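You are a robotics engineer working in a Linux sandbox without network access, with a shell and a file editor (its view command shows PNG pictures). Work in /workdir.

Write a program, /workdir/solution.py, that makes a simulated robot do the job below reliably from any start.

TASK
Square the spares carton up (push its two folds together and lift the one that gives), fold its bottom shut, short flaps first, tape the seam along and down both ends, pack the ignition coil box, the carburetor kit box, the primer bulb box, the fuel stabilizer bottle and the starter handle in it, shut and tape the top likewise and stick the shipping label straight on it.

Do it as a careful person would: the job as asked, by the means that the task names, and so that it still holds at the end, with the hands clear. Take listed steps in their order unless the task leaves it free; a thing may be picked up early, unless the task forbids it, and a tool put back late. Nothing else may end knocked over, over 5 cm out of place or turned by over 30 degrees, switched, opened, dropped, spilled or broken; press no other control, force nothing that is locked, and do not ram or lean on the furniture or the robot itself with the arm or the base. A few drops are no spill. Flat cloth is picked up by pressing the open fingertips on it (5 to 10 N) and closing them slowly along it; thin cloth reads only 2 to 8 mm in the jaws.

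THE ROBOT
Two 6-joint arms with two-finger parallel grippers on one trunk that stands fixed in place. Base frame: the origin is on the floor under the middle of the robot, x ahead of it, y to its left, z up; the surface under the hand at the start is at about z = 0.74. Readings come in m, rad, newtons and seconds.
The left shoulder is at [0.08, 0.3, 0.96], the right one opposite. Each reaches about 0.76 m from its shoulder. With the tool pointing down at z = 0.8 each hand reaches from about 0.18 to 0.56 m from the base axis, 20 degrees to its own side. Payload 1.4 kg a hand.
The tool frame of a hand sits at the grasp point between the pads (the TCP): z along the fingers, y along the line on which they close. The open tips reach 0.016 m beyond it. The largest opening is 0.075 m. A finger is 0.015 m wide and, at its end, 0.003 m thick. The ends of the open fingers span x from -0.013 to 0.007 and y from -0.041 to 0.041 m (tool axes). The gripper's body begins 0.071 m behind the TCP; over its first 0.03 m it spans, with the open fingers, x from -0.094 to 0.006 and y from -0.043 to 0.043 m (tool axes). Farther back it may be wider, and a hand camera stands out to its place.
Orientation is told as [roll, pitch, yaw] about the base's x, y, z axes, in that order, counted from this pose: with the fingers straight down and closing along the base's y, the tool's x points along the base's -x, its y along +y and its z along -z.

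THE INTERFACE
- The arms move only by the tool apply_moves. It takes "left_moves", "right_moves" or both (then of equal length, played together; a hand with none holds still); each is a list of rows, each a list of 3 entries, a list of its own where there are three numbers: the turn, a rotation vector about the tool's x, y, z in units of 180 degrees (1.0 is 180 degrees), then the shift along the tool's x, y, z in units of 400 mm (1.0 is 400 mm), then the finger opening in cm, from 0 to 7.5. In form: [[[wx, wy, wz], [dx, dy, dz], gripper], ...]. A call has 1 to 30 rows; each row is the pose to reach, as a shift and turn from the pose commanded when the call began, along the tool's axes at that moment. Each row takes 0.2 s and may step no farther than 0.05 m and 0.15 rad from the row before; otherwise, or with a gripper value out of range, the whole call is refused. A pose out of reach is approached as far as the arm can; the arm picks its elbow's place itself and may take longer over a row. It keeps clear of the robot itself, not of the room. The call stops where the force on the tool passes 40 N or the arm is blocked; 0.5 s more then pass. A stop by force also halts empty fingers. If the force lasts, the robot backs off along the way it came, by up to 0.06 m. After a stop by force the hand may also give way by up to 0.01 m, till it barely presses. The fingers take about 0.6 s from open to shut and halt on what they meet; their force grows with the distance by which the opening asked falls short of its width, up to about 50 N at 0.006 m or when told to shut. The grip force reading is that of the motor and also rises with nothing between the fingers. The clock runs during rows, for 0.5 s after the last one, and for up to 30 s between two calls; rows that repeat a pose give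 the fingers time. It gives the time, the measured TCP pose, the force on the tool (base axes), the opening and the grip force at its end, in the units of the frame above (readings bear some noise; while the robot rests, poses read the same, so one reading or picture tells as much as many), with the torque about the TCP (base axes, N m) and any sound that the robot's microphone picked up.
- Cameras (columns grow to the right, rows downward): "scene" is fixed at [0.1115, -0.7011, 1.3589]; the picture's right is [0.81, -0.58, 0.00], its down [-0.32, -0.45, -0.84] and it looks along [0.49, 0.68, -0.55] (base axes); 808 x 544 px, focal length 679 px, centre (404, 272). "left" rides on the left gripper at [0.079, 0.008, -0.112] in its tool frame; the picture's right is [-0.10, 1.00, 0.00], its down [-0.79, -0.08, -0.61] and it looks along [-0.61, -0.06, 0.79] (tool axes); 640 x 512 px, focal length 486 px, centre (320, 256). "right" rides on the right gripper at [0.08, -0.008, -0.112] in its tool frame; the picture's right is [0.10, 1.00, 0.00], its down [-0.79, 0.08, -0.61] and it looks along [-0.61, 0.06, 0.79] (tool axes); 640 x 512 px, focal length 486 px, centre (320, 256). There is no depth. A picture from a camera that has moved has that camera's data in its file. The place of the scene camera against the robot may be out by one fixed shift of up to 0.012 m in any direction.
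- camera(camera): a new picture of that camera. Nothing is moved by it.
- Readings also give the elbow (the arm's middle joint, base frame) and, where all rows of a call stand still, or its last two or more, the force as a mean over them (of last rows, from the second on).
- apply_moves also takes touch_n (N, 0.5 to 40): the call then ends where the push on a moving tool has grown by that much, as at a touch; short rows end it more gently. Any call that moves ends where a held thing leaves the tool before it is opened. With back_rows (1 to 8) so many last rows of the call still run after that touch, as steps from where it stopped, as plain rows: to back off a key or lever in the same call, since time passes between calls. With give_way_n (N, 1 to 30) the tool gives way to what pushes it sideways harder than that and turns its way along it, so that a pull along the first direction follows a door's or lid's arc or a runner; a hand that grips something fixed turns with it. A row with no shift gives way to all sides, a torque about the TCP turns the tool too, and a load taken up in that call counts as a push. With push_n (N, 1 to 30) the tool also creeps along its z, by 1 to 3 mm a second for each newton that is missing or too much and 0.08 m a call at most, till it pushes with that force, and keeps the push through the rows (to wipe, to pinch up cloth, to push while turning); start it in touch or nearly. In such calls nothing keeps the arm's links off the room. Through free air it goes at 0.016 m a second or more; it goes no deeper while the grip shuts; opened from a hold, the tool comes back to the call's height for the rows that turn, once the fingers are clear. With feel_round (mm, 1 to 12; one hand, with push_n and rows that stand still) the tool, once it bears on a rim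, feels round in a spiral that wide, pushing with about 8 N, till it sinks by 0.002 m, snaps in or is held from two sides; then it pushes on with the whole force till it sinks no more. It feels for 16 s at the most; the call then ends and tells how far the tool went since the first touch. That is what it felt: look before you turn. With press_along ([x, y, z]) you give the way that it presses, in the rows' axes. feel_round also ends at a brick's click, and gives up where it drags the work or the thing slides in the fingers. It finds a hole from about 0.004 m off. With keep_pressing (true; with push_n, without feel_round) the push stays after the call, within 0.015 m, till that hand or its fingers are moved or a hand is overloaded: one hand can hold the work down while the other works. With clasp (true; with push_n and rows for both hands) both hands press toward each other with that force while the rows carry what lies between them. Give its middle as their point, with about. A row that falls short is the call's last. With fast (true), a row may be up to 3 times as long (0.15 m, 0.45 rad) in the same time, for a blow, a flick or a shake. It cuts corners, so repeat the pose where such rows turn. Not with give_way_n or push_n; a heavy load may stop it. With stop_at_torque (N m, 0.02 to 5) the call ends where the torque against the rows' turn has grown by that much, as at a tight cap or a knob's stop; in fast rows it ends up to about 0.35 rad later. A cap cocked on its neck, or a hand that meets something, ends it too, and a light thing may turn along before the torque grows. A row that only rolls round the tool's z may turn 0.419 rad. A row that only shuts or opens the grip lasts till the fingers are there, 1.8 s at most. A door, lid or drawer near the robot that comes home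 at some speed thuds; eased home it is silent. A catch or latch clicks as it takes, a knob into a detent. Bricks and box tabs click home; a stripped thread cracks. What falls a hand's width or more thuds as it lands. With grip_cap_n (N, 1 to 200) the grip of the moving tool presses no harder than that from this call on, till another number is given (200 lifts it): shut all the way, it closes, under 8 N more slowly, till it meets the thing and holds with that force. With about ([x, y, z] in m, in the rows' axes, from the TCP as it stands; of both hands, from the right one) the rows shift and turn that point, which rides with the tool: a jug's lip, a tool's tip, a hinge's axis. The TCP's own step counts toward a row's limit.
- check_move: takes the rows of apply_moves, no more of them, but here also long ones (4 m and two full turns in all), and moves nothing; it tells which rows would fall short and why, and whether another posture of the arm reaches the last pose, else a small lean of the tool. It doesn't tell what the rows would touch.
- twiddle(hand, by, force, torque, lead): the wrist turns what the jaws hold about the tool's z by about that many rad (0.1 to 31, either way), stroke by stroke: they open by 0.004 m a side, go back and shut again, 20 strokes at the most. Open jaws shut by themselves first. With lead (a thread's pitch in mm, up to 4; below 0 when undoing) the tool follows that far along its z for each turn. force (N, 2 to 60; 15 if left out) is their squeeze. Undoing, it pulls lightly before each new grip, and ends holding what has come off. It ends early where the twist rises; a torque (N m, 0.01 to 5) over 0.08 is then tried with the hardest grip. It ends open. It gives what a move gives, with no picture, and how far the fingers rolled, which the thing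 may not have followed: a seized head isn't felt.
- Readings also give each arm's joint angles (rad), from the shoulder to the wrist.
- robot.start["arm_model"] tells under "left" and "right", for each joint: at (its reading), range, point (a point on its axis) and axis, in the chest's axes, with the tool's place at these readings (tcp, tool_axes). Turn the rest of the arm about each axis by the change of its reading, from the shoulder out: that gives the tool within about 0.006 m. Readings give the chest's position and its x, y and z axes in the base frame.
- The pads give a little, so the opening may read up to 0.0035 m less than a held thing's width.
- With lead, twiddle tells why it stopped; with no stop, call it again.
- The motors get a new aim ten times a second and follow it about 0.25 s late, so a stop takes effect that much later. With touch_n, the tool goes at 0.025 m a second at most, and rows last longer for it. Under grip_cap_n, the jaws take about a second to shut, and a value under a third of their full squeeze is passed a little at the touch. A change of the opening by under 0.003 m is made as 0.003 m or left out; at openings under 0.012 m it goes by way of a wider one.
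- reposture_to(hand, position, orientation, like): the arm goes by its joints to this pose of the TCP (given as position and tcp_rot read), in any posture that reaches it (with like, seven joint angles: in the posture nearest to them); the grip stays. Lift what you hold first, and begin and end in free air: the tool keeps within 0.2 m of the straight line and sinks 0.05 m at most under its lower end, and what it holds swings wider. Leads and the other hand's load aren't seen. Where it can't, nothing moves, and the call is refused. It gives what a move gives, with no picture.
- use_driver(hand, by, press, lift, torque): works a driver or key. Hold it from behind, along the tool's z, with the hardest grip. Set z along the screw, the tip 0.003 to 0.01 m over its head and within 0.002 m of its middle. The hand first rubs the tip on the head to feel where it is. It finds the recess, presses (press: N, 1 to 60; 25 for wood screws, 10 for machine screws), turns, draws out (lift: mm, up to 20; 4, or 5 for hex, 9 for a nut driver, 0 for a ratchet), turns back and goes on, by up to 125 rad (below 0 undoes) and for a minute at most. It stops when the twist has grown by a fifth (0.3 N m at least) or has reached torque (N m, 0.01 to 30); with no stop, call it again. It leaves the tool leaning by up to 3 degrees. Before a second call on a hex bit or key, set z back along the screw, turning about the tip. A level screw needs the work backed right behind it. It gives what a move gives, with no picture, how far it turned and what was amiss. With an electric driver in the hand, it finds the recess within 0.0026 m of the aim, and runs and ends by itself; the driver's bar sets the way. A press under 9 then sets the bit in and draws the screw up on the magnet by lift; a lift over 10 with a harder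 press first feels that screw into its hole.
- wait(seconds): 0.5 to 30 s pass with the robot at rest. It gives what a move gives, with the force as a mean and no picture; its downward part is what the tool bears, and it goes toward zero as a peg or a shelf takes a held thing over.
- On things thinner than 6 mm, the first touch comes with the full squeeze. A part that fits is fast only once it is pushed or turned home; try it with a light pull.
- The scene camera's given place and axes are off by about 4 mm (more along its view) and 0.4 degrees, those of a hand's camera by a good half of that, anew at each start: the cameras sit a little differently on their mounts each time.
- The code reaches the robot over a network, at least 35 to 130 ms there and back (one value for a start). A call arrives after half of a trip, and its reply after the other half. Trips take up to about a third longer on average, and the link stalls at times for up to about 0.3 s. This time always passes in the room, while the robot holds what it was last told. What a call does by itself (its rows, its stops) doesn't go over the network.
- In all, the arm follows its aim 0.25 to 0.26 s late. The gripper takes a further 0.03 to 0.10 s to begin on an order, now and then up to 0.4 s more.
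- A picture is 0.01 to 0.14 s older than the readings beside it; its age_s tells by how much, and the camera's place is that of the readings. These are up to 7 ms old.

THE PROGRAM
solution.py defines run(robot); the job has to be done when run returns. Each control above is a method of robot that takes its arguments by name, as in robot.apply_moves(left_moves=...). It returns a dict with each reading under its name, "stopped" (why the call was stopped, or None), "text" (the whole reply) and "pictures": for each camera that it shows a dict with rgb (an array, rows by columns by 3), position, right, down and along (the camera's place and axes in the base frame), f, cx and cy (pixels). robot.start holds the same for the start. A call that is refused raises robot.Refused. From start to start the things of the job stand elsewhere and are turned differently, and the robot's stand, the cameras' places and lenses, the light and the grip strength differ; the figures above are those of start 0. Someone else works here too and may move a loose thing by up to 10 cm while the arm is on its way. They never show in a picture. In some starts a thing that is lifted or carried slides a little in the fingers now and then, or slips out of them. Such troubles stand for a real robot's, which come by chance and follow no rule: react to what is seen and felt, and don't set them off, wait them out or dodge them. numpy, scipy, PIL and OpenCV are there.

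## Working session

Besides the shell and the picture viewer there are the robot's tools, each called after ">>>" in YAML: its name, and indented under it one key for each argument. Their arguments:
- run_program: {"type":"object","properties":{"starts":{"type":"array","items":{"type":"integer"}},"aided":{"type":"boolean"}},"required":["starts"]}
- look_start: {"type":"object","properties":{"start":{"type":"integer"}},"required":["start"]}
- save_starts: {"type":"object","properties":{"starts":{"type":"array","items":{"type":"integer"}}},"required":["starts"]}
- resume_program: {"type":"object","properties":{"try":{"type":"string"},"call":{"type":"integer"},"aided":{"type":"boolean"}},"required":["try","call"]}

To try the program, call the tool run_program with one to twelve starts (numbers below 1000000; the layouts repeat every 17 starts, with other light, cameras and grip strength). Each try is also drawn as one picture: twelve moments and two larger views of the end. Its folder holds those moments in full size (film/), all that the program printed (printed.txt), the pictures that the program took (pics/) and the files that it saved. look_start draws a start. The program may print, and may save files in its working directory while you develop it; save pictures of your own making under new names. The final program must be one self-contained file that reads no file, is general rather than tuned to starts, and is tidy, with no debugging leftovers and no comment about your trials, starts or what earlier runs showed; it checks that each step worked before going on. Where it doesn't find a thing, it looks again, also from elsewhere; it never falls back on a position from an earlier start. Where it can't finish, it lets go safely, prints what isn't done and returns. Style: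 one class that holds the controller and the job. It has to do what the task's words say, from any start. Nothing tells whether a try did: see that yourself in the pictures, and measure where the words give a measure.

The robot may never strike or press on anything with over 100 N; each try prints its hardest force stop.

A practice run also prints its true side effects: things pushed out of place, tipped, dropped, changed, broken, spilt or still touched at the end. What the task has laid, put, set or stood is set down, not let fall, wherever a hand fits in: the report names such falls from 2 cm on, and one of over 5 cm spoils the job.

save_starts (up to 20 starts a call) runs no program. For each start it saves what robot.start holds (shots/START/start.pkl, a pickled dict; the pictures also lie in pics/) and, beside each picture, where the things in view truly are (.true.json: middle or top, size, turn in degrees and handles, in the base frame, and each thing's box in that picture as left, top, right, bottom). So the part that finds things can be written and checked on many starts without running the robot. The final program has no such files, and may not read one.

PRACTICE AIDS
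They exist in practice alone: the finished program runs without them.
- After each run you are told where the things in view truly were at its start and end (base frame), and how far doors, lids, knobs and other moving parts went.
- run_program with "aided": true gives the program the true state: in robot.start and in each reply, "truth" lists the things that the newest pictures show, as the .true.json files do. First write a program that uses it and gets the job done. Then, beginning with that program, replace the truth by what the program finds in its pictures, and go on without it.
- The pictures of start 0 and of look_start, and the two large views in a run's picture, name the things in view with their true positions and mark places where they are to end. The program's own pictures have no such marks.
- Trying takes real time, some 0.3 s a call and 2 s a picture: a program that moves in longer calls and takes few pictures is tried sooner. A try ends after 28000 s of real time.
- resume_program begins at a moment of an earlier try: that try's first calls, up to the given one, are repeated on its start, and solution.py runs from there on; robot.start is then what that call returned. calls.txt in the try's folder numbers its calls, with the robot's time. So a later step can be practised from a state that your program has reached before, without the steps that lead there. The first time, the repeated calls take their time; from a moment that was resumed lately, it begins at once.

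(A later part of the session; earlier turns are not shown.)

```bash
cd /workdir; ls; wc -l src/*
```

```text
__pycache__
b.sh
b2.sh
dat.py
e1.py
e10.py
e11.py
e12.py
e12b.py
e13.py
e14.py
e14b.py
e15.py
e16.py
e17.py
e18.py
e19.py
e2.py
e20.py
e21.py
e22.py
e23.py
e24.py
e25.py
e26.py
e27.py
e28.py
e29.py
e3.py
e30.py
e31.py
e4.py
e5.py
e6.py
e7.py
e8.py
e9.py
f12.py
fake.py
fk.py
geo.py
kin.py
la.sh
lay.py
lg.sh
lib.py
m.sh
mont.py
p1.py
p10.py
p11.py
p12.py
p2.py
p3.py
p4.py
p5.py
p6.py
p7.py
p8.py
p9.py
pics
plot.py
runs
shots
solution.py
src
start0
sub.py
t1.py
t2.py
t3.py
t3b.py
t4.py
t5.py
t6.py
tmp
v
vis.py
   212 src/a_geo.py
   166 src/b_things.py
   229 src/c_see.py
   317 src/d_move.py
   223 src/e_look.py
    73 src/f_square.py
   201 src/g_job.py
   138 src/h_tape.py
   142 src/i_pack.py
   108 src/z_dev.py
  1809 total
```

```bash
cd /workdir; cat src/a_geo.py src/b_things.py
```

```text
"""Squares a flat carton up, shuts and tapes its bottom, packs it, shuts and tapes its top and labels it."""
import re
from functools import cache
from itertools import product
from types import SimpleNamespace

import cv2
import numpy as np
from scipy.optimize import least_squares
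from scipy.spatial.transform import Rotation

HANDS = ("left", "right")
SIDE = {"left": 1, "right": -1}
OTHER = {"left": "right", "right": "left"}
X, Y, UP = np.eye(3)
ZERO = np.zeros(3)
DOWN = np.diag([-1.0, 1.0, -1.0])
CUBE = np.array(list(product((-1, 0, 1), repeat=3)))
TABLE = 0.74

# The arms: which of the seven readings are real joints, how stiff they are (N m / rad), the lag that
# their friction leaves (rad) and how far they give beyond what their motors read (rad / N m).
JOINTS = [0, 1, 3, 4, 5, 6]
STIFFNESS = np.array([80.0, 80.0, 80.0, 10.0, 10.0, 10.0])
FRICTION = np.array([0.007, 0.007, 0.010, 0.009, 0.007, 0.009])
FLEX = np.radians([0.09, 0.09, 0.12, 0.3, 0.3, 0.3])
TIP = np.array([-0.003, 0.0, 0.016])
COLUMN, ARM_BALLS = np.array([0.06, 0.3, 0.0]), 11


# ---------------------------------------------------------------- geometry

def vec(*values):
    return np.array(values, float)


def norm(v):
    return np.linalg.norm(v, axis=-1)


def unit(v):
    return v / (norm(v)[..., None] + 1e-12)


def sin(degrees):
    return np.sin(np.radians(degrees))


def cos(degrees):
    return np.cos(np.radians(degrees))


def wrap(degrees, period=360):
    return (degrees + period / 2) % period - period / 2


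def heading(v):
    return np.degrees(np.arctan2(v[1], v[0]))


def level(degrees):
    """The level unit vector with this heading."""
    return vec(cos(degrees), sin(degrees), 0)


def turn(rotvec):
    return Rotation.from_rotvec(rotvec).as_matrix()


def about(axis, degrees):
    return turn(np.multiply.outer(np.radians(degrees), axis))


def rotvec_of(R):
    return Rotation.from_matrix(R).as_rotvec()


def frame(z, x):
    """The axes with z as given and x as near to the given as can be."""
    z = unit(z)
    x = unit(x - z * (x @ z))
    return np.stack([x, np.cross(z, x), z], 1)


def box_distance(points, boxes):
    """Signed distances of points (..., 3) from boxes (centre, axes, half sizes): (..., boxes)."""
    centre, axes, half = (np.array(part) for part in zip(*boxes))
    local = points @ axes.transpose(1, 0, 2).reshape(3, -1) - np.einsum("bi,bij->bj", centre, axes).ravel()
    out = np.abs(local.reshape(*points.shape[:-1], -1, 3)) - half
    beyond = np.maximum(out, 0)
    return np.sqrt(np.einsum("...i,...i", beyond, beyond)) + np.minimum(out.max(-1), 0)


def moved(boxes, origin, axes):
    return [(origin + axes @ c, axes @ R, half) for c, R, half in boxes]


# ---------------------------------------------------------------- arms

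def make_arm(model, chest, chest_axes):
    """An arm's geometry in the base frame, with its errors: joint offsets (6), base shift (3), camera mount (6)."""
    axis = unit(np.array(model["axis"])[JOINTS] @ chest_axes)
    return SimpleNamespace(
        at=np.array(model["at"])[JOINTS], range=np.array(model["range"])[JOINTS],
        point=np.array(model["point"])[JOINTS] @ chest_axes + chest, axis=axis,
        skew=np.array([np.cross(np.eye(3), a) for a in axis]),
        tcp=np.array(model["tcp"]) @ chest_axes + chest,
        tool=Rotation.from_matrix((np.array(model["tool_axes"]) @ chest_axes).T).as_matrix(), error=np.zeros(15))


def forward(arm, q):
    """For joint angles (n, 6): the tool's places and axes, and a point on each joint's axis and its direction."""
    d = np.atleast_2d(q) - arm.at
    R, t = np.broadcast_to(np.eye(3), (len(d), 3, 3)), np.zeros((len(d), 3))
    points, axes = [], []
    for i, K in enumerate(arm.skew):
        points.append(R @ arm.point[i] + t)
        axes.append(R @ arm.axis[i])
        R = R @ (np.eye(3) + np.sin(d[:, i, None, None]) * K + (1 - np.cos(d[:, i, None, None])) * (K @ K))
        t = points[-1] - R @ arm.point[i]
    return R @ arm.tcp + t, R @ arm.tool, np.stack(points, 1), np.stack(axes, 1)


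def inverse(arm, p, R):
    """Joint angles for tool poses (n, 3), (n, 3, 3) in closed form, and how far inside their ranges they lie."""
    p, R = np.atleast_2d(p), R.reshape(-1, 3, 3)
    across, z0 = arm.axis[1], arm.tool[:, 2]
    out0 = np.cross(across, UP)

    def planar(v):
        return v @ out0 + 1j * v[2]

    wrist0 = arm.point[5] + arm.axis[5] * ((arm.point[4] - arm.point[5]) @ arm.axis[5])
    upper, fore = planar(arm.point[2] - arm.point[1]), planar(arm.point[3] - arm.point[2])
    wrist = p + R @ (arm.tool.T @ (wrist0 - arm.tcp)) - arm.point[0]
    swing = np.arctan2(wrist[:, 1], wrist[:, 0])
    out = np.stack([np.cos(swing), np.sin(swing), 0 * swing], 1)
    z = R[:, :, 2]
    pitch = -np.angle(((z * out).sum(1) + 1j * z[:, 2]) / planar(z0))
    span = ((wrist * out).sum(1) + 1j * wrist[:, 2] - planar(wrist0 - arm.point[3]) * np.exp(-1j * pitch)
            - planar(arm.point[1] - arm.point[0]))
    stretch = (abs(span) ** 2 - abs(upper) ** 2 - abs(fore) ** 2) / (2 * abs(upper) * abs(fore))
    elbow = np.arccos(np.clip(stretch, -1, 1)) + np.angle(fore / upper)
    shoulder = -np.angle(span / (upper + fore * np.exp(-1j * elbow)))
    yaw = np.arcsin(np.clip((z * np.cross(UP, out)).sum(1), -1, 1)) - np.arcsin(z0 @ across)
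    link = planar(arm.axis[4]) * np.exp(-1j * pitch)
    link = out * link.real[:, None] + UP * link.imag[:, None]
    roll = np.angle((arm.axis[4] @ (arm.tool[:, 0] + 1j * arm.tool[:, 1])) / (link * (R[:, :, 0] + 1j * R[:, :, 1])).sum(1))
    q = arm.at + np.stack([
        np.sign(arm.axis[0, 2]) * (swing - np.arctan2(out0[1], out0[0])), shoulder, elbow, pitch - shoulder - elbow,
        yaw * np.sign(np.cross(arm.axis[4], z0) @ across), roll * np.sign(arm.axis[5] @ z0)], 1)
    middle = arm.range.mean(1)
    q = (q - middle + np.pi) % (2 * np.pi) - np.pi + middle
    margin = np.minimum(q - arm.range[:, 0], arm.range[:, 1] - q).min(1)
    return q, np.min([margin, 3 * (0.99 - stretch), 3 * (norm(wrist[:, :2]) - 0.06)], 0)


def joint_torques(points, axes, at, force):
    """The torques about the joints of a force (n, 3) that acts at (n, 3)."""
    return (np.cross(axes, at[:, None] - points) * np.reshape(force, (-1, 1, 3))).sum(2)


def own_weight(arm, q):
    """The torques of the arm's own weight about its joints."""
    p, R, P, A = forward(arm, q)
    lumps = np.stack([(P[:, 1] + P[:, 2]) / 2, P[:, 2], (P[:, 2] + P[:, 3]) / 2, P[:, 3], P[:, 4], P[:, 5],
                      p + R @ vec(-0.04, 0, -0.08)], 1)
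    mass = (vec(2, 2, 3, 3, 4, 5, 6) > np.arange(6)[:, None]) * vec(1, 0.4, 0.6, 0.4, 0.4, 0.4, 0.7)
    lever = mass @ lumps - mass.sum(1)[:, None] * P
    return -9.81 * (A[..., 0] * lever[..., 1] - A[..., 1] * lever[..., 0])


def hand_balls(side, opening):
    """Balls (x, y, z, radius) in the tool's axes that fill the hand; the first four are the fingertips."""
    gap = opening / 200
    balls = [(x, s * (gap + 0.0015), 0.0135, 0.0025) for s in (-1, 1) for x in (-0.006, 0.0)]
    for z, back, radius in ((0.003, -0.011, 0.003), (-0.008, -0.016, 0.004), (-0.02, -0.03, 0.006),
                            (-0.034, -0.05, 0.008), (-0.048, -0.068, 0.01), (-0.062, -0.086, 0.011)):
        for x in np.linspace(back + radius, 0.006 - radius, int((0.006 - back) / (2.6 * radius)) + 1):
            balls += [(x, s * (gap + radius), z, radius) for s in (-1, 1)]
    balls += [(x, y, -0.086, 0.017) for x in (-0.079, -0.044, -0.009) for y in (-0.029, 0, 0.029)]
    balls += [(-0.044, 0, -0.115, 0.034), (-0.044, 0, -0.15, 0.034)]
    balls += [(0.01, side * 0.004, -0.125, 0.012), (0.035, side * 0.006, -0.125, 0.009),
              (0.058, side * 0.007, -0.124, 0.009), (0.087, side * 0.008, -0.123, 0.021)]
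    return np.array(balls)


def arm_balls(arm, q, carried):
    """Centres (n, m, 3) and radii (m) of the balls that fill the hand with what it carries, and the arm."""
    p, R, P, A = forward(arm, q)
    upper, fore = P[:, 2] - P[:, 1], P[:, 3] - P[:, 2]
    crank = 0.06 * unit(np.cross(fore, A[:, 1]))
    wrist = p + R @ vec(-0.044, 0, -0.167)
    links = [P[:, 1] + f * upper for f in (0.3, 0.55, 0.8, 1.0)]
    links += [P[:, 2] + f * fore + (1 - f) * crank for f in (0.2, 0.4, 0.6, 0.8, 1.0)]
    links += [(P[:, 3] + wrist) / 2, wrist + 0.055 * unit(P[:, 4] - wrist)]
    centres = np.concatenate([p[:, None] + carried[:, :3] @ R.transpose(0, 2, 1), np.stack(links, 1)], 1)
    return centres + arm.error[6:9], np.r_[carried[:, 3], 0.04, 0.04, 0.04, 0.048, 0.048, np.full(6, 0.038)]


def tool_turns(step=10, rolls=24):
    """Tool orientations spread evenly over all that point down or about level."""
    count = int(41253 / step ** 2)
    height = 1 - 2 * (np.arange(count) + 0.5) / count
    aims = [frame(level(137.508 * i) * np.sqrt(1 - h * h) + h * UP, X + 0.01 * Y) for i, h in enumerate(height) if h < 0.1]
    return (np.array(aims)[:, None] @ turn(np.outer(np.arange(rolls) * 2 * np.pi / rolls, UP))).reshape(-1, 3, 3)


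def touching(point, normal, R):
    """The TCP's place at which the shut fingertips, turned as R (..., 3, 3), touch a face at this point."""
    reach = 0.004 * np.abs(normal @ R[..., 0].T) + 0.003 * np.abs(normal @ R[..., 1].T)
    return point - R @ TIP + np.multiply.outer(reach, normal)


# ---------------------------------------------------------------- the things of the job

LENGTH, WIDTH, HEIGHT, CARD, FLAP = 0.21, 0.15, 0.096, 0.0035, 0.075
BOTTOM, TOP = 0, 1
LONG, SHORT = (0, 2), (1, 3)
CREASE = (0.3, 0.23)
FURNITURE = [(vec(0.5, 0, TABLE - 0.05), np.eye(3), vec(0.6, 0.9, 0.05)),
             (vec(0.05, 0, 0.8), np.eye(3), vec(0.125, 0.445, 0.065)),
             (vec(0.02, 0, 1.3), np.eye(3), vec(0.05, 0.05, 0.5))]

# The tape gun as it lies on its side: x from the handle to the roller, z up from the table.
ROLLER, ROLLER_RADIUS = vec(0.1425, -0.048, 0.031), 0.012
ROLL, HANDLE = vec(0.039, 0.008, 0.031), vec(-0.0875, -0.0185, 0.0285)
GUN_BOXES = [(HANDLE, np.eye(3), vec(0.066, 0.011, 0.017)), (ROLL, np.eye(3), vec(0.05, 0.05, 0.027)),
             (vec(0.115, -0.027, 0.028), about(UP, -40), vec(0.047, 0.017, 0.028))]
GUN_GRIP, GUN_GRIP_TURN = vec(-0.04, -0.0185, 0.023), np.diag([1.0, -1.0, -1.0])
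GUN_WEIGHT, GUN_MIDDLE = 4.5, vec(0.022, -0.006, 0.028)

# The spares in the order of packing: the size (the jaws close along y), the place on the carton's floor (along,
# across, up), and the stretch of x and the width at which to grip. What is tall goes to the middle, so that the
# short flaps can be creased down into the carton.
SPARES = {name: SimpleNamespace(size=vec(*size), slot=vec(*slot), stretch=stretch, width=width)
          for name, size, slot, stretch, width in (
    ("carburetor kit box", (0.075, 0.048, 0.024), (-0.045, -0.032, 0), (-0.024, 0.024), 0.048),
    ("fuel stabilizer bottle", (0.088, 0.044, 0.026), (0.046, -0.032, 0), (-0.026, 0.006), 0.044),
    ("ignition coil box", (0.085, 0.052, 0.036), (0, 0.031, 0), (-0.02, 0.02), 0.052),
    ("primer bulb box", (0.05, 0.04, 0.032), (0, -0.037, 0.026), (-0.008, 0.008), 0.04),
    ("starter handle", (0.044, 0.078, 0.02), (0, 0.027, 0.036), (-0.01, -0.01), 0.026))}
SPARE_SQUEEZE = 15

# The label's feeder has its front toward -y, and the label juts out over it.
LABEL, LABEL_END, PINCH = vec(0.076, 0.114, 0), vec(0, -0.083, 0.075), 0.014
SHAPES = {name: [(spare.size[2] / 2 * UP, np.eye(3), spare.size / 2)] for name, spare in SPARES.items()}
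SHAPES["starter handle"] = [(vec(0.012, 0, 0.01), np.eye(3), vec(0.01, 0.039, 0.01)),
                            (vec(-0.01, 0, 0.01), np.eye(3), vec(0.012, 0.0105, 0.008))]
SHAPES["tape gun"] = GUN_BOXES
SHAPES["label feeder"] = [(0.0375 * UP, np.eye(3), vec(0.06, 0.059, 0.0375))]
SHAPES["leaflet"] = [(vec(0, -0.048, 0.133), about(X, 70), vec(0.21, 0.141, 0.003)),
                     (vec(0, 0.03, 0.09), np.eye(3), vec(0.15, 0.065, 0.09))]
SHAPES["unknown"] = [(vec(0.3, 0, 0.8), np.eye(3), vec(0.8, 0.9, 0.05)), (vec(0.7, 0, 0.8), np.eye(3), vec(0.36, 0.9, 0.2))]
LABEL_BOX = (LABEL_END + LABEL[1] / 2 * Y, np.eye(3), LABEL / 2 + 0.0002 * UP)


def disc(centre, radius, half_height):
    return [(centre, about(UP, a), vec(radius * cos(11), radius * sin(15), half_height)) for a in range(0, 180, 30)]


# What the things look like: their parts, each with its colours. The first colour tells the thing from the others.
LOOKS = {name: [([(*SHAPES[name][0][:2], SHAPES[name][0][2] - 0.0006)], key + " grey white")]
         for name, key in zip(SPARES, ("green", "red", "blue", "orange card"))}
LOOKS["fuel stabilizer bottle"] = [([(vec(-0.01, 0, 0.013), np.eye(3), vec(0.0335, 0.0215, 0.0105)),
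                                     (vec(0.0335, 0, 0.013), np.eye(3), vec(0.0095, 0.0087, 0.008))], "red grey white"),
                                   ([(vec(-0.01, 0, 0.025), np.eye(3), vec(0.0245, 0.0137, 0.001))], "white")]
LOOKS["starter handle"] = [([(vec(0.012, 0, 0.0115), np.eye(3), vec(0.0085, 0.0365, 0.005))]
                            + [(vec(-0.008, s * 0.005, 0.011), about(UP, s * 17), vec(0.012, 0.005, 0.005)) for s in (-1, 1)], "dark")]
LOOKS["leaflet"] = [(SHAPES["leaflet"][:1], "white card")]
LOOKS["label feeder"] = [([(vec(0, 0.003, 0.0365), np.eye(3), vec(0.0575, 0.053, 0.036)), LABEL_BOX], "dark grey white"),
                         ([LABEL_BOX], "white")]
LOOKS["tape gun"] = [([(HANDLE, np.eye(3), vec(0.065, 0.01, 0.015))], "red"), (disc(ROLL, 0.053, 0.024), "card red orange")]


def make_thing(origin, axes):
    return SimpleNamespace(origin=origin, axes=axes)


def make_carton(origin, axes, skew=90.0, flaps=None):
    """A carton: x along it, z to its top, the front wall at +y. Flaps: bottom and top of front, right, back, left."""
    return SimpleNamespace(origin=origin, axes=axes, skew=skew, flaps=np.zeros((2, 4)) if flaps is None else flaps)


def altered(thing, **changes):
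    return SimpleNamespace(**{**vars(thing), **changes})


def shifted(thing, change):
    """The thing, shifted by x, y and turned about the upright by so many degrees."""
    return altered(thing, origin=thing.origin + vec(*change[:2], 0), axes=about(UP, change[2]) @ thing.axes)


def bent(carton, end, flaps, angle):
    angles = carton.flaps.copy()
    angles[end, list(flaps)] = angle
    return altered(carton, flaps=angles)


def walls(carton):
    """For each wall: its middle, the direction along it, the direction into the carton and half its length."""
    rise = WIDTH * vec(cos(carton.skew), -sin(carton.skew), 0)
    a, b = -LENGTH / 2 * X, LENGTH / 2 * X
    corners = carton.origin + (np.array([a, b, b + rise, a + rise, a]) - rise / 2) @ carton.axes.T
    along = unit(np.diff(corners, axis=0))
    inward = np.cross(along, carton.axes[:, 2])
    return (corners[:-1] + corners[1:]) / 2 - inward * CARD / 2, along, inward, vec(LENGTH, WIDTH, LENGTH, WIDTH) / 2


def flap_frame(carton, end, wall, angle):
    """A flap's hinge, the direction from there to its edge, and its outer face's normal."""
    middle, _, inward, _ = walls(carton)
    out = (2 * end - 1) * carton.axes[:, 2]
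    hinge = middle[wall] + out * (HEIGHT / 2 - CARD * (wall % 2))
    return hinge, out * cos(angle) + inward[wall] * sin(angle), out * sin(angle) - inward[wall] * cos(angle)


def panels(carton):
    """The four walls, the four bottom flaps and the four top flaps as boxes."""
    middle, along, inward, half = walls(carton)
    z, rim = carton.axes[:, 2], HEIGHT / 2 - CARD * (np.arange(4) % 2)
    boxes = [(middle[i], np.stack([along[i], z, inward[i]], 1), vec(half[i], rim[i], CARD / 2)) for i in range(4)]
    for end, i in product((BOTTOM, TOP), range(4)):
        out, c, s = (2 * end - 1) * z, cos(carton.flaps[end, i]), sin(carton.flaps[end, i])
        edge = out * c + inward[i] * s
        boxes.append((middle[i] + out * rim[i] + edge * FLAP / 2, np.stack([along[i], edge, out * s - inward[i] * c], 1),
                      vec(half[i] - 0.003, FLAP / 2, CARD / 2)))
    return boxes


def lowest(boxes):
    return min(c[2] - np.abs(R[2]) @ half for c, R, half in boxes)


def standing(carton, **changes):
    """The carton, changed, at the height at which it rests on the table."""
    carton = altered(carton, **changes)
    return altered(carton, origin=carton.origin + (TABLE - lowest(panels(carton))) * UP)


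def flat_carton(x, y, bearing):
    """The carton as it lies flat on its front wall; the fold that gives points along the bearing."""
    return standing(make_carton(vec(x, y, 0), about(UP, bearing) @ about(X, -90), 2.0))


def opened(carton, skew):
    """The carton with its walls at this angle and its front wall where it was."""
    return altered(carton, skew=skew, origin=carton.origin + walls(carton)[0][0] - walls(altered(carton, skew=skew))[0][0])


def parts_of(name, thing):
    """What a thing looks like where it is: boxes and their colours."""
    if name == "carton":
        return [(panels(thing), "card")]
    return [(moved(boxes, thing.origin, thing.axes), colours) for boxes, colours in LOOKS[name]]


def gun_balls():
    """Balls that fill the gun, in the axes of the tool that holds it."""
    balls = [(*(HANDLE + x * X), 0.018) for x in (-0.05, -0.02, 0.01, 0.04)]
    balls += [(*(ROLL + 0.036 * level(a) + z * UP), 0.018) for a in range(0, 360, 45) for z in (-0.012, 0.012)]
    balls += [(*(ROLLER + vec(x, y, z)), 0.012) for x, y in ((0, 0), (-0.022, 0.016), (-0.045, 0.025))
              for z in (-0.018, 0, 0.014)]
    balls = np.array(balls)
    return np.c_[(balls[:, :3] - GUN_GRIP) @ GUN_GRIP_TURN, balls[:, 3]]


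def gun_pose(roller, travel, lean):
    """The tool pose that puts the roller here, rolling along travel, with the gun's nose leading by lean degrees."""
    axes = frame(np.cross(UP, travel), travel * sin(lean) - UP * cos(lean))
    return roller + axes @ (GUN_GRIP - ROLLER), axes @ GUN_GRIP_TURN


def spare_balls(name, place, axes):
    """Balls that fill a spare, in the axes of a tool that has this place and these axes in the spare's."""
    size = SPARES[name].size
    corners = np.array(list(product((-1, 0, 1), (-1, 0, 1), (0,)))) * (size - size[2]) / 2 + size[2] / 2 * UP
    return np.c_[(corners - place) @ axes, np.full(len(corners), size[2] / 2 + 0.002)]
```

```bash
cd /workdir; cat src/c_see.py
```

```text
# ---------------------------------------------------------------- pictures

# A tint is log(red / green) + i log(blue / green). Colours: the hue, seen from the table's tint, and the
# strengths between which a pixel comes to count.
TABLE_TINT, GREY_TINT = -0.05 - 0.08j, 0.08 + 0.09j
COLOURS = {"blue": (130, 0.1, 0.4), "green": (-150, 0.12, 0.4), "red": (0, 0.25, 0.6), "orange": (-47, 0.5, 0.75),
           "card": (-41, 0.03, 0.36)}
EDGE = np.r_[np.linspace(0.04, 0.16, 10), 0, -np.linspace(0.16, 0.04, 10)]

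# How far off the arms, the scene camera and a thing's pose may be, and how far from a model edges are sought.
ARM_SPREAD, SCENE_SPREAD = np.repeat([0.02, 0.02, 0.01, 0.002, 0.004], 3), np.repeat([0.007, 0.006], 3)
POSE_SPREAD = vec(0.03, 0.03, 15)
NEAR = (0.012, 0.007, 0.004, 0.004)
FAR = (0.03, 0.02) + NEAR


def ramp(value, low, high):
    return np.clip((value - low) / (high - low), 0, 1)


def camera_pose(shot):
    axes = np.array([shot["right"], shot["down"], shot["along"]]).T
    return np.array(shot["position"]), Rotation.from_matrix(axes).as_matrix()


def project(picture, points):
    """The pixels (..., 2) of points (..., 3), and their depths."""
    local = (points - picture.eye) @ picture.axes
    return picture.centre + picture.focal * local[..., :2] / np.maximum(local[..., 2:], 0.01), local[..., 2]


def blocked(eye, points, boxes, reach=np.inf):
    """Whether the rays from the eye through the points meet a box within reach (1 is as far as the point)."""
    centre, axes, half = (np.array(part) for part in zip(*boxes))
    start = np.einsum("...bi,bij->...bj", eye[..., None, :] - centre, axes)
    rays = np.einsum("ni,bij->nbj", points - eye, axes) + 1e-12
    a, b = (-half - start) / rays, (half - start) / rays
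    near, far = np.minimum(a, b).max(2), np.maximum(a, b).min(2)
    return ((near < far) & (far > 0) & (near < reach)).any(1)


def shadow(picture, hulls):
    """The pixels that convex bodies cover, each given by its corners."""
    cover = np.zeros((2 * picture.centre[::-1]).astype(int), np.uint8)
    for corners in hulls:
        pixels, depth = project(picture, corners)
        if depth.min() > 0.01:
            cv2.fillConvexPoly(cover, cv2.convexHull(np.clip(pixels, -9000, 9000).astype(np.int32)), 1)
    return cover


def develop(rgb, cover):
    """A picture's four layers: two of tint as against a usual table's, light, and whether it is uncovered."""
    logs = np.log(cv2.GaussianBlur(rgb.astype(np.float32), (0, 0), 0.9) + 8)
    red, blue = logs[..., 0] - logs[..., 1], logs[..., 2] - logs[..., 1]
    red = np.where(logs[..., 0] > np.log(255), np.maximum(red, -0.7 * blue), red)
    layers = [red - TABLE_TINT.real, blue - TABLE_TINT.imag, logs.mean(2) - 4.4, 2 - 4 * cover.astype(np.float32)]
    return np.clip(128.5 + 80 * np.dstack(layers), 0, 255).astype(np.uint8)


def balance(picture, table):
    """Makes a developed picture's tint and light count from those of the table."""
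    red, blue, light, free = (picture.image.transpose(2, 0, 1) - np.float32(128)) / 80
    unclipped = ramp(light, 1.135, 1.1)
    red, blue = (red - table.real) * unclipped, (blue - table.imag) * unclipped
    bare = (np.exp(-(red ** 2 + blue ** 2) / 0.002) * unclipped * (free > 0) * (light > -0.2))[::8, ::8] + 1e-6
    lit = bare * light[::8, ::8]
    local = (cv2.GaussianBlur(lit, (0, 0), 3) + 0.01 * lit.sum() / bare.sum()) / (cv2.GaussianBlur(bare, (0, 0), 3) + 0.01)
    picture.image[..., :3] = np.clip(128.5 + 80 * np.dstack([red, blue, light - cv2.resize(local, light.shape[::-1])]), 0, 255)


def table_tint(pictures, spots):
    """The most common tint near the usual that developed pictures show at these spots of the table."""
    shown = [tones(picture, project(picture, spots[None, ~blocked(picture.eye, spots, FURNITURE[1:], 1)])[0])
             for picture in pictures]
    tints = np.concatenate([[0]] + [tint[(np.abs(tint) < 0.2) & (light < 1.08)] for _, tint, light in shown])
    table = np.median(tints.real) + 1j * np.median(tints.imag)
    for _ in range(6):
        table = np.average(tints, weights=np.exp(-np.abs(tints - table) ** 2 / 0.002))
    return complex(table)


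def sample(image, pixels):
    """An image's values at pixels (n, m, 2); 0 outside it."""
    return cv2.remap(image, np.clip(pixels, -9, 9999).astype(np.float32) - 0.5, None, cv2.INTER_LINEAR)


def tones(picture, pixels):
    """Which of the pixels (n, m, 2) can be seen, and the tint and light of those."""
    values = sample(picture.image, pixels)
    seen = values[..., 3] == 255
    red, blue, light, _ = (values[seen].T - np.float32(128)) / 80
    return seen, red + 1j * blue, light


def likeness(picture, pixels, colours):
    """How much the pixels (n, m, 2) look like one of these colours, from 0 to 1; nan where they can't be seen."""
    (seen, tint, light), values, maps = tones(picture, pixels), np.full(pixels.shape[:2], np.nan, np.float32), []
    pale = ramp(np.abs(tint - 0.8 * GREY_TINT), 0.28, 0.18)
    grey = ramp((tint * np.conj(GREY_TINT)).real / abs(GREY_TINT) ** 2, 0.2, 0.8)
    for colour in colours.split():
        if colour in COLOURS:
            hue, low, high = COLOURS[colour]
            maps.append(ramp(np.abs(tint), low, high) * ramp(np.abs(wrap(np.angle(tint, deg=True) - hue)), 36, 20))
        elif colour == "table":
            maps.append(ramp(np.abs(tint), 0.11, 0.06) * ramp(light, -0.9, -0.5))
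        else:
            maps.append(pale * {"grey": grey, "white": ramp(light, 0.06, 0.26), "dark": grey * ramp(light, -0.2, -0.55)}[colour])
    values[seen] = np.max(maps, 0)
    return values


def box_points(boxes, which, places):
    centre, axes, half = (np.array(part)[which] for part in zip(*boxes))
    return centre + np.einsum("nij,nj->ni", axes, places * half)


def outline(picture, boxes, others):
    """Points on the outline of boxes that the others don't hide.

    For each: the box, the place in it (-1 to 1 each way), the pixel and the outward normal."""
    which, places, ways = [], [], []
    for i, (centre, axes, half) in enumerate(boxes):
        eye, step = (picture.eye - centre) @ axes, 9 * max(norm(picture.eye - centre), 0.2) / picture.focal
        for a, b, c in product(range(3), (-1, 1), (-1, 1)):
            count = int(2 * half[a] / step + 0.5)
            if count and (b * eye[a - 1] > half[a - 1]) != (c * eye[a - 2] > half[a - 2]):
                edge = np.zeros((count, 3))
                edge[:, a], edge[:, a - 1], edge[:, a - 2] = (2 * np.arange(count) + 1) / count - 1, b, c
                which, places, ways = which + [i] * count, places + list(edge), ways + [axes[:, a]] * count
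    which, places, ways = np.array(which, int), np.reshape(places, (-1, 3)), np.reshape(ways, (-1, 3))
    points = box_points(boxes, which, places)
    pixels, depth = project(picture, points)
    out = unit(np.cross(ways, points - picture.eye))
    out *= (np.sign((out * (points - box_points(boxes, which, 0))).sum(1)) * depth / picture.focal)[:, None]
    keep = (depth > 0.04) & (np.abs(pixels - picture.centre) < picture.centre - 4).all(1)
    for beyond, among, reach in ((0.3, boxes, np.inf), (5, boxes, np.inf), (0, others, 0.98)):
        keep[keep] = ~blocked(picture.eye, (points + beyond * out)[keep], among, reach)
    return which[keep], places[keep], pixels[keep], unit(out[keep] @ picture.axes[:, :2])


def find_edges(picture, colours, pixels, normals, reach):
    """How far along the normals the colours end (nan where they don't), and which points can be seen at all."""
    steps = np.arange(-reach - 5, reach + 5.1, 0.5)
    profiles = likeness(picture, pixels[:, None] + normals[:, None] * steps[:, None], colours)
    drop = np.lib.stride_tricks.sliding_window_view(profiles, len(EDGE), 1) @ EDGE
    best = np.nan_to_num(drop - 0.25 * np.abs(steps[10:-10]) / reach, nan=-1).argmax(1)
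    return np.where(drop[np.arange(len(best)), best] > 0.35, steps[10:-10][best], np.nan), ~np.isnan(drop[:, 2 * reach])


def fit(build, guess, spread, pictures, reaches, others, expected=0):
    """Fits a model to the edges in pictures. build(values) gives its parts and may move the cameras.

    Gives the values, the share of the outline in sight that lies on an edge, and that outline's length in points."""
    values = np.array(guess, float)
    for reach in (*reaches, None):
        matches, good, seen = [], 0, 0
        for (k, (boxes, colours)), picture in product(enumerate(build(values)), pictures):
            which, places, pixels, normals = outline(picture, boxes, others)
            if len(which):
                scale = picture.focal / max(norm(boxes[0][0] - picture.eye), 0.15)
                far = max(3, round((reach or 0.006) * scale))
                offsets, visible = find_edges(picture, colours, pixels, normals, far)
                ok = ~np.isnan(offsets)
                good, seen = good + (visible & (np.abs(offsets) < max(2, 0.003 * scale))).sum(), seen + visible.sum()
                targets = (pixels * normals).sum(1) + offsets
                matches.append((k, picture, which[ok], places[ok], normals[ok], targets[ok], np.full(ok.sum(), far / 4)))
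        if reach is None or not matches:
            return values, good / max(seen, 1), seen

        def misses(trial):
            parts = build(trial)
            return np.concatenate([(project(picture, box_points(parts[k][0], which, places))[0] * normals).sum(1) - targets
                                   for k, picture, which, places, normals, targets, _ in matches])

        miss, scales = misses(values), np.concatenate([match[-1] for match in matches])
        slopes = np.stack([misses(values + 1e-3 * step) - miss for step in np.diag(spread)], 1) * 1e3
        change = np.zeros(len(values))
        for _ in range(8):
            weighted = slopes.T / (1 + ((miss + slopes @ change) / scales) ** 2) / np.maximum(2 * scales, 3) ** 2
            change = -np.linalg.solve(weighted @ slopes + np.eye(len(values)), weighted @ miss + (values - expected) / spread)
        values = values + change * spread


def search(parts, middle, face, pictures, others, reach, bearings, random):
    """The likeliest changes (x, y, turn about the middle) that bring parts to where the pictures show them.

    face: axes whose third is the way in which the thing chiefly shows. What the other boxes cover doesn't count."""
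    marks, free = [], [1 - shadow(picture, [c + (CUBE * (half + 0.004)) @ R.T for c, R, half in others]) for picture in pictures]
    for boxes, colours in parts[::-1]:
        boxes = moved(boxes, -vec(*middle[:2], TABLE), np.eye(3))
        inside = box_points(boxes, np.arange(100) % len(boxes), random.uniform(-0.9, 0.9, (100, 3)))
        local = inside @ face
        width = 0.012 + 0.04 * np.ptp(local, axis=0).max()
        ring = random.uniform(local.min(0) - 2 * width * (1 - UP), local.max(0) + 2 * width * (1 - UP), (1500, 3)) @ face.T
        ring = ring[np.abs(box_distance(ring, boxes).min(1) - width) < width / 2][:50]
        marks += [(inside, colours, 1), (ring, colours, -0.5)]
    marks += [(inside, colours.split()[0], 1), (ring, "table", face[2, 2] ** 2)]
    cell = 0.55 * width
    count, rim = int(reach / cell), int(max(norm(points[:, :2]).max() for points, _, _ in marks) / cell) + 1
    grid = cell * np.moveaxis(np.mgrid[-count - rim:count + rim + 1, -count - rim:count + rim + 1], 0, -1)

    @cache
    def evidence(colours, height):
        """The sums over the pictures of likeness and of sight, each to be multiplied by the normal of the face seen."""
        world, total = np.dstack([middle[:2] + grid, np.full(grid.shape[:2], TABLE + 1.5 * cell * height)]), 0
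        for picture, mask in zip(pictures, free):
            view, pixels = (picture.eye - world) / (picture.eye[2] - TABLE), project(picture, world)[0]
            like = likeness(picture, pixels, colours) - 0.3
            sight = ~np.isnan(like) * sample(mask, pixels) / np.maximum(norm(view), 0.5) ** 3
            total = total + np.float32(view) * np.float32([np.nan_to_num(like) * sight, sight])[..., None]
        return total

    size, found = 2 * count + 1, []
    scores = np.zeros((len(bearings), size, size), np.float32)
    for score, axes in zip(scores, about(UP, bearings)):
        for points, colours, weight in marks:
            cells = np.round(points @ axes.T / vec(cell, cell, 1.5 * cell)).astype(int) + [rim, rim, 0]
            layers = {k: evidence(colours, k) @ np.float32(axes @ face[:, 2]) for k in set(cells[:, 2])}
            layers = {k: like / (np.abs(sight) + 0.5) for k, (like, sight) in layers.items()}
            score += weight / len(points) * sum(layers[k][i:i + size, j:j + size] for i, j, k in cells)
        score[(middle[:2] + grid[rim:-rim, rim:-rim]) @ (axes @ face)[:2, 2] > 0.01] = -9
    for _ in range(6):
        k, i, j = np.unravel_index(scores.argmax(), scores.shape)
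        found.append(np.r_[grid[i + rim, j + rim], bearings[k]])
        scores[np.abs(wrap(bearings - bearings[k])) < 45, max(i - 5, 0):i + 6, max(j - 5, 0):j + 6] = -9
    return found
```

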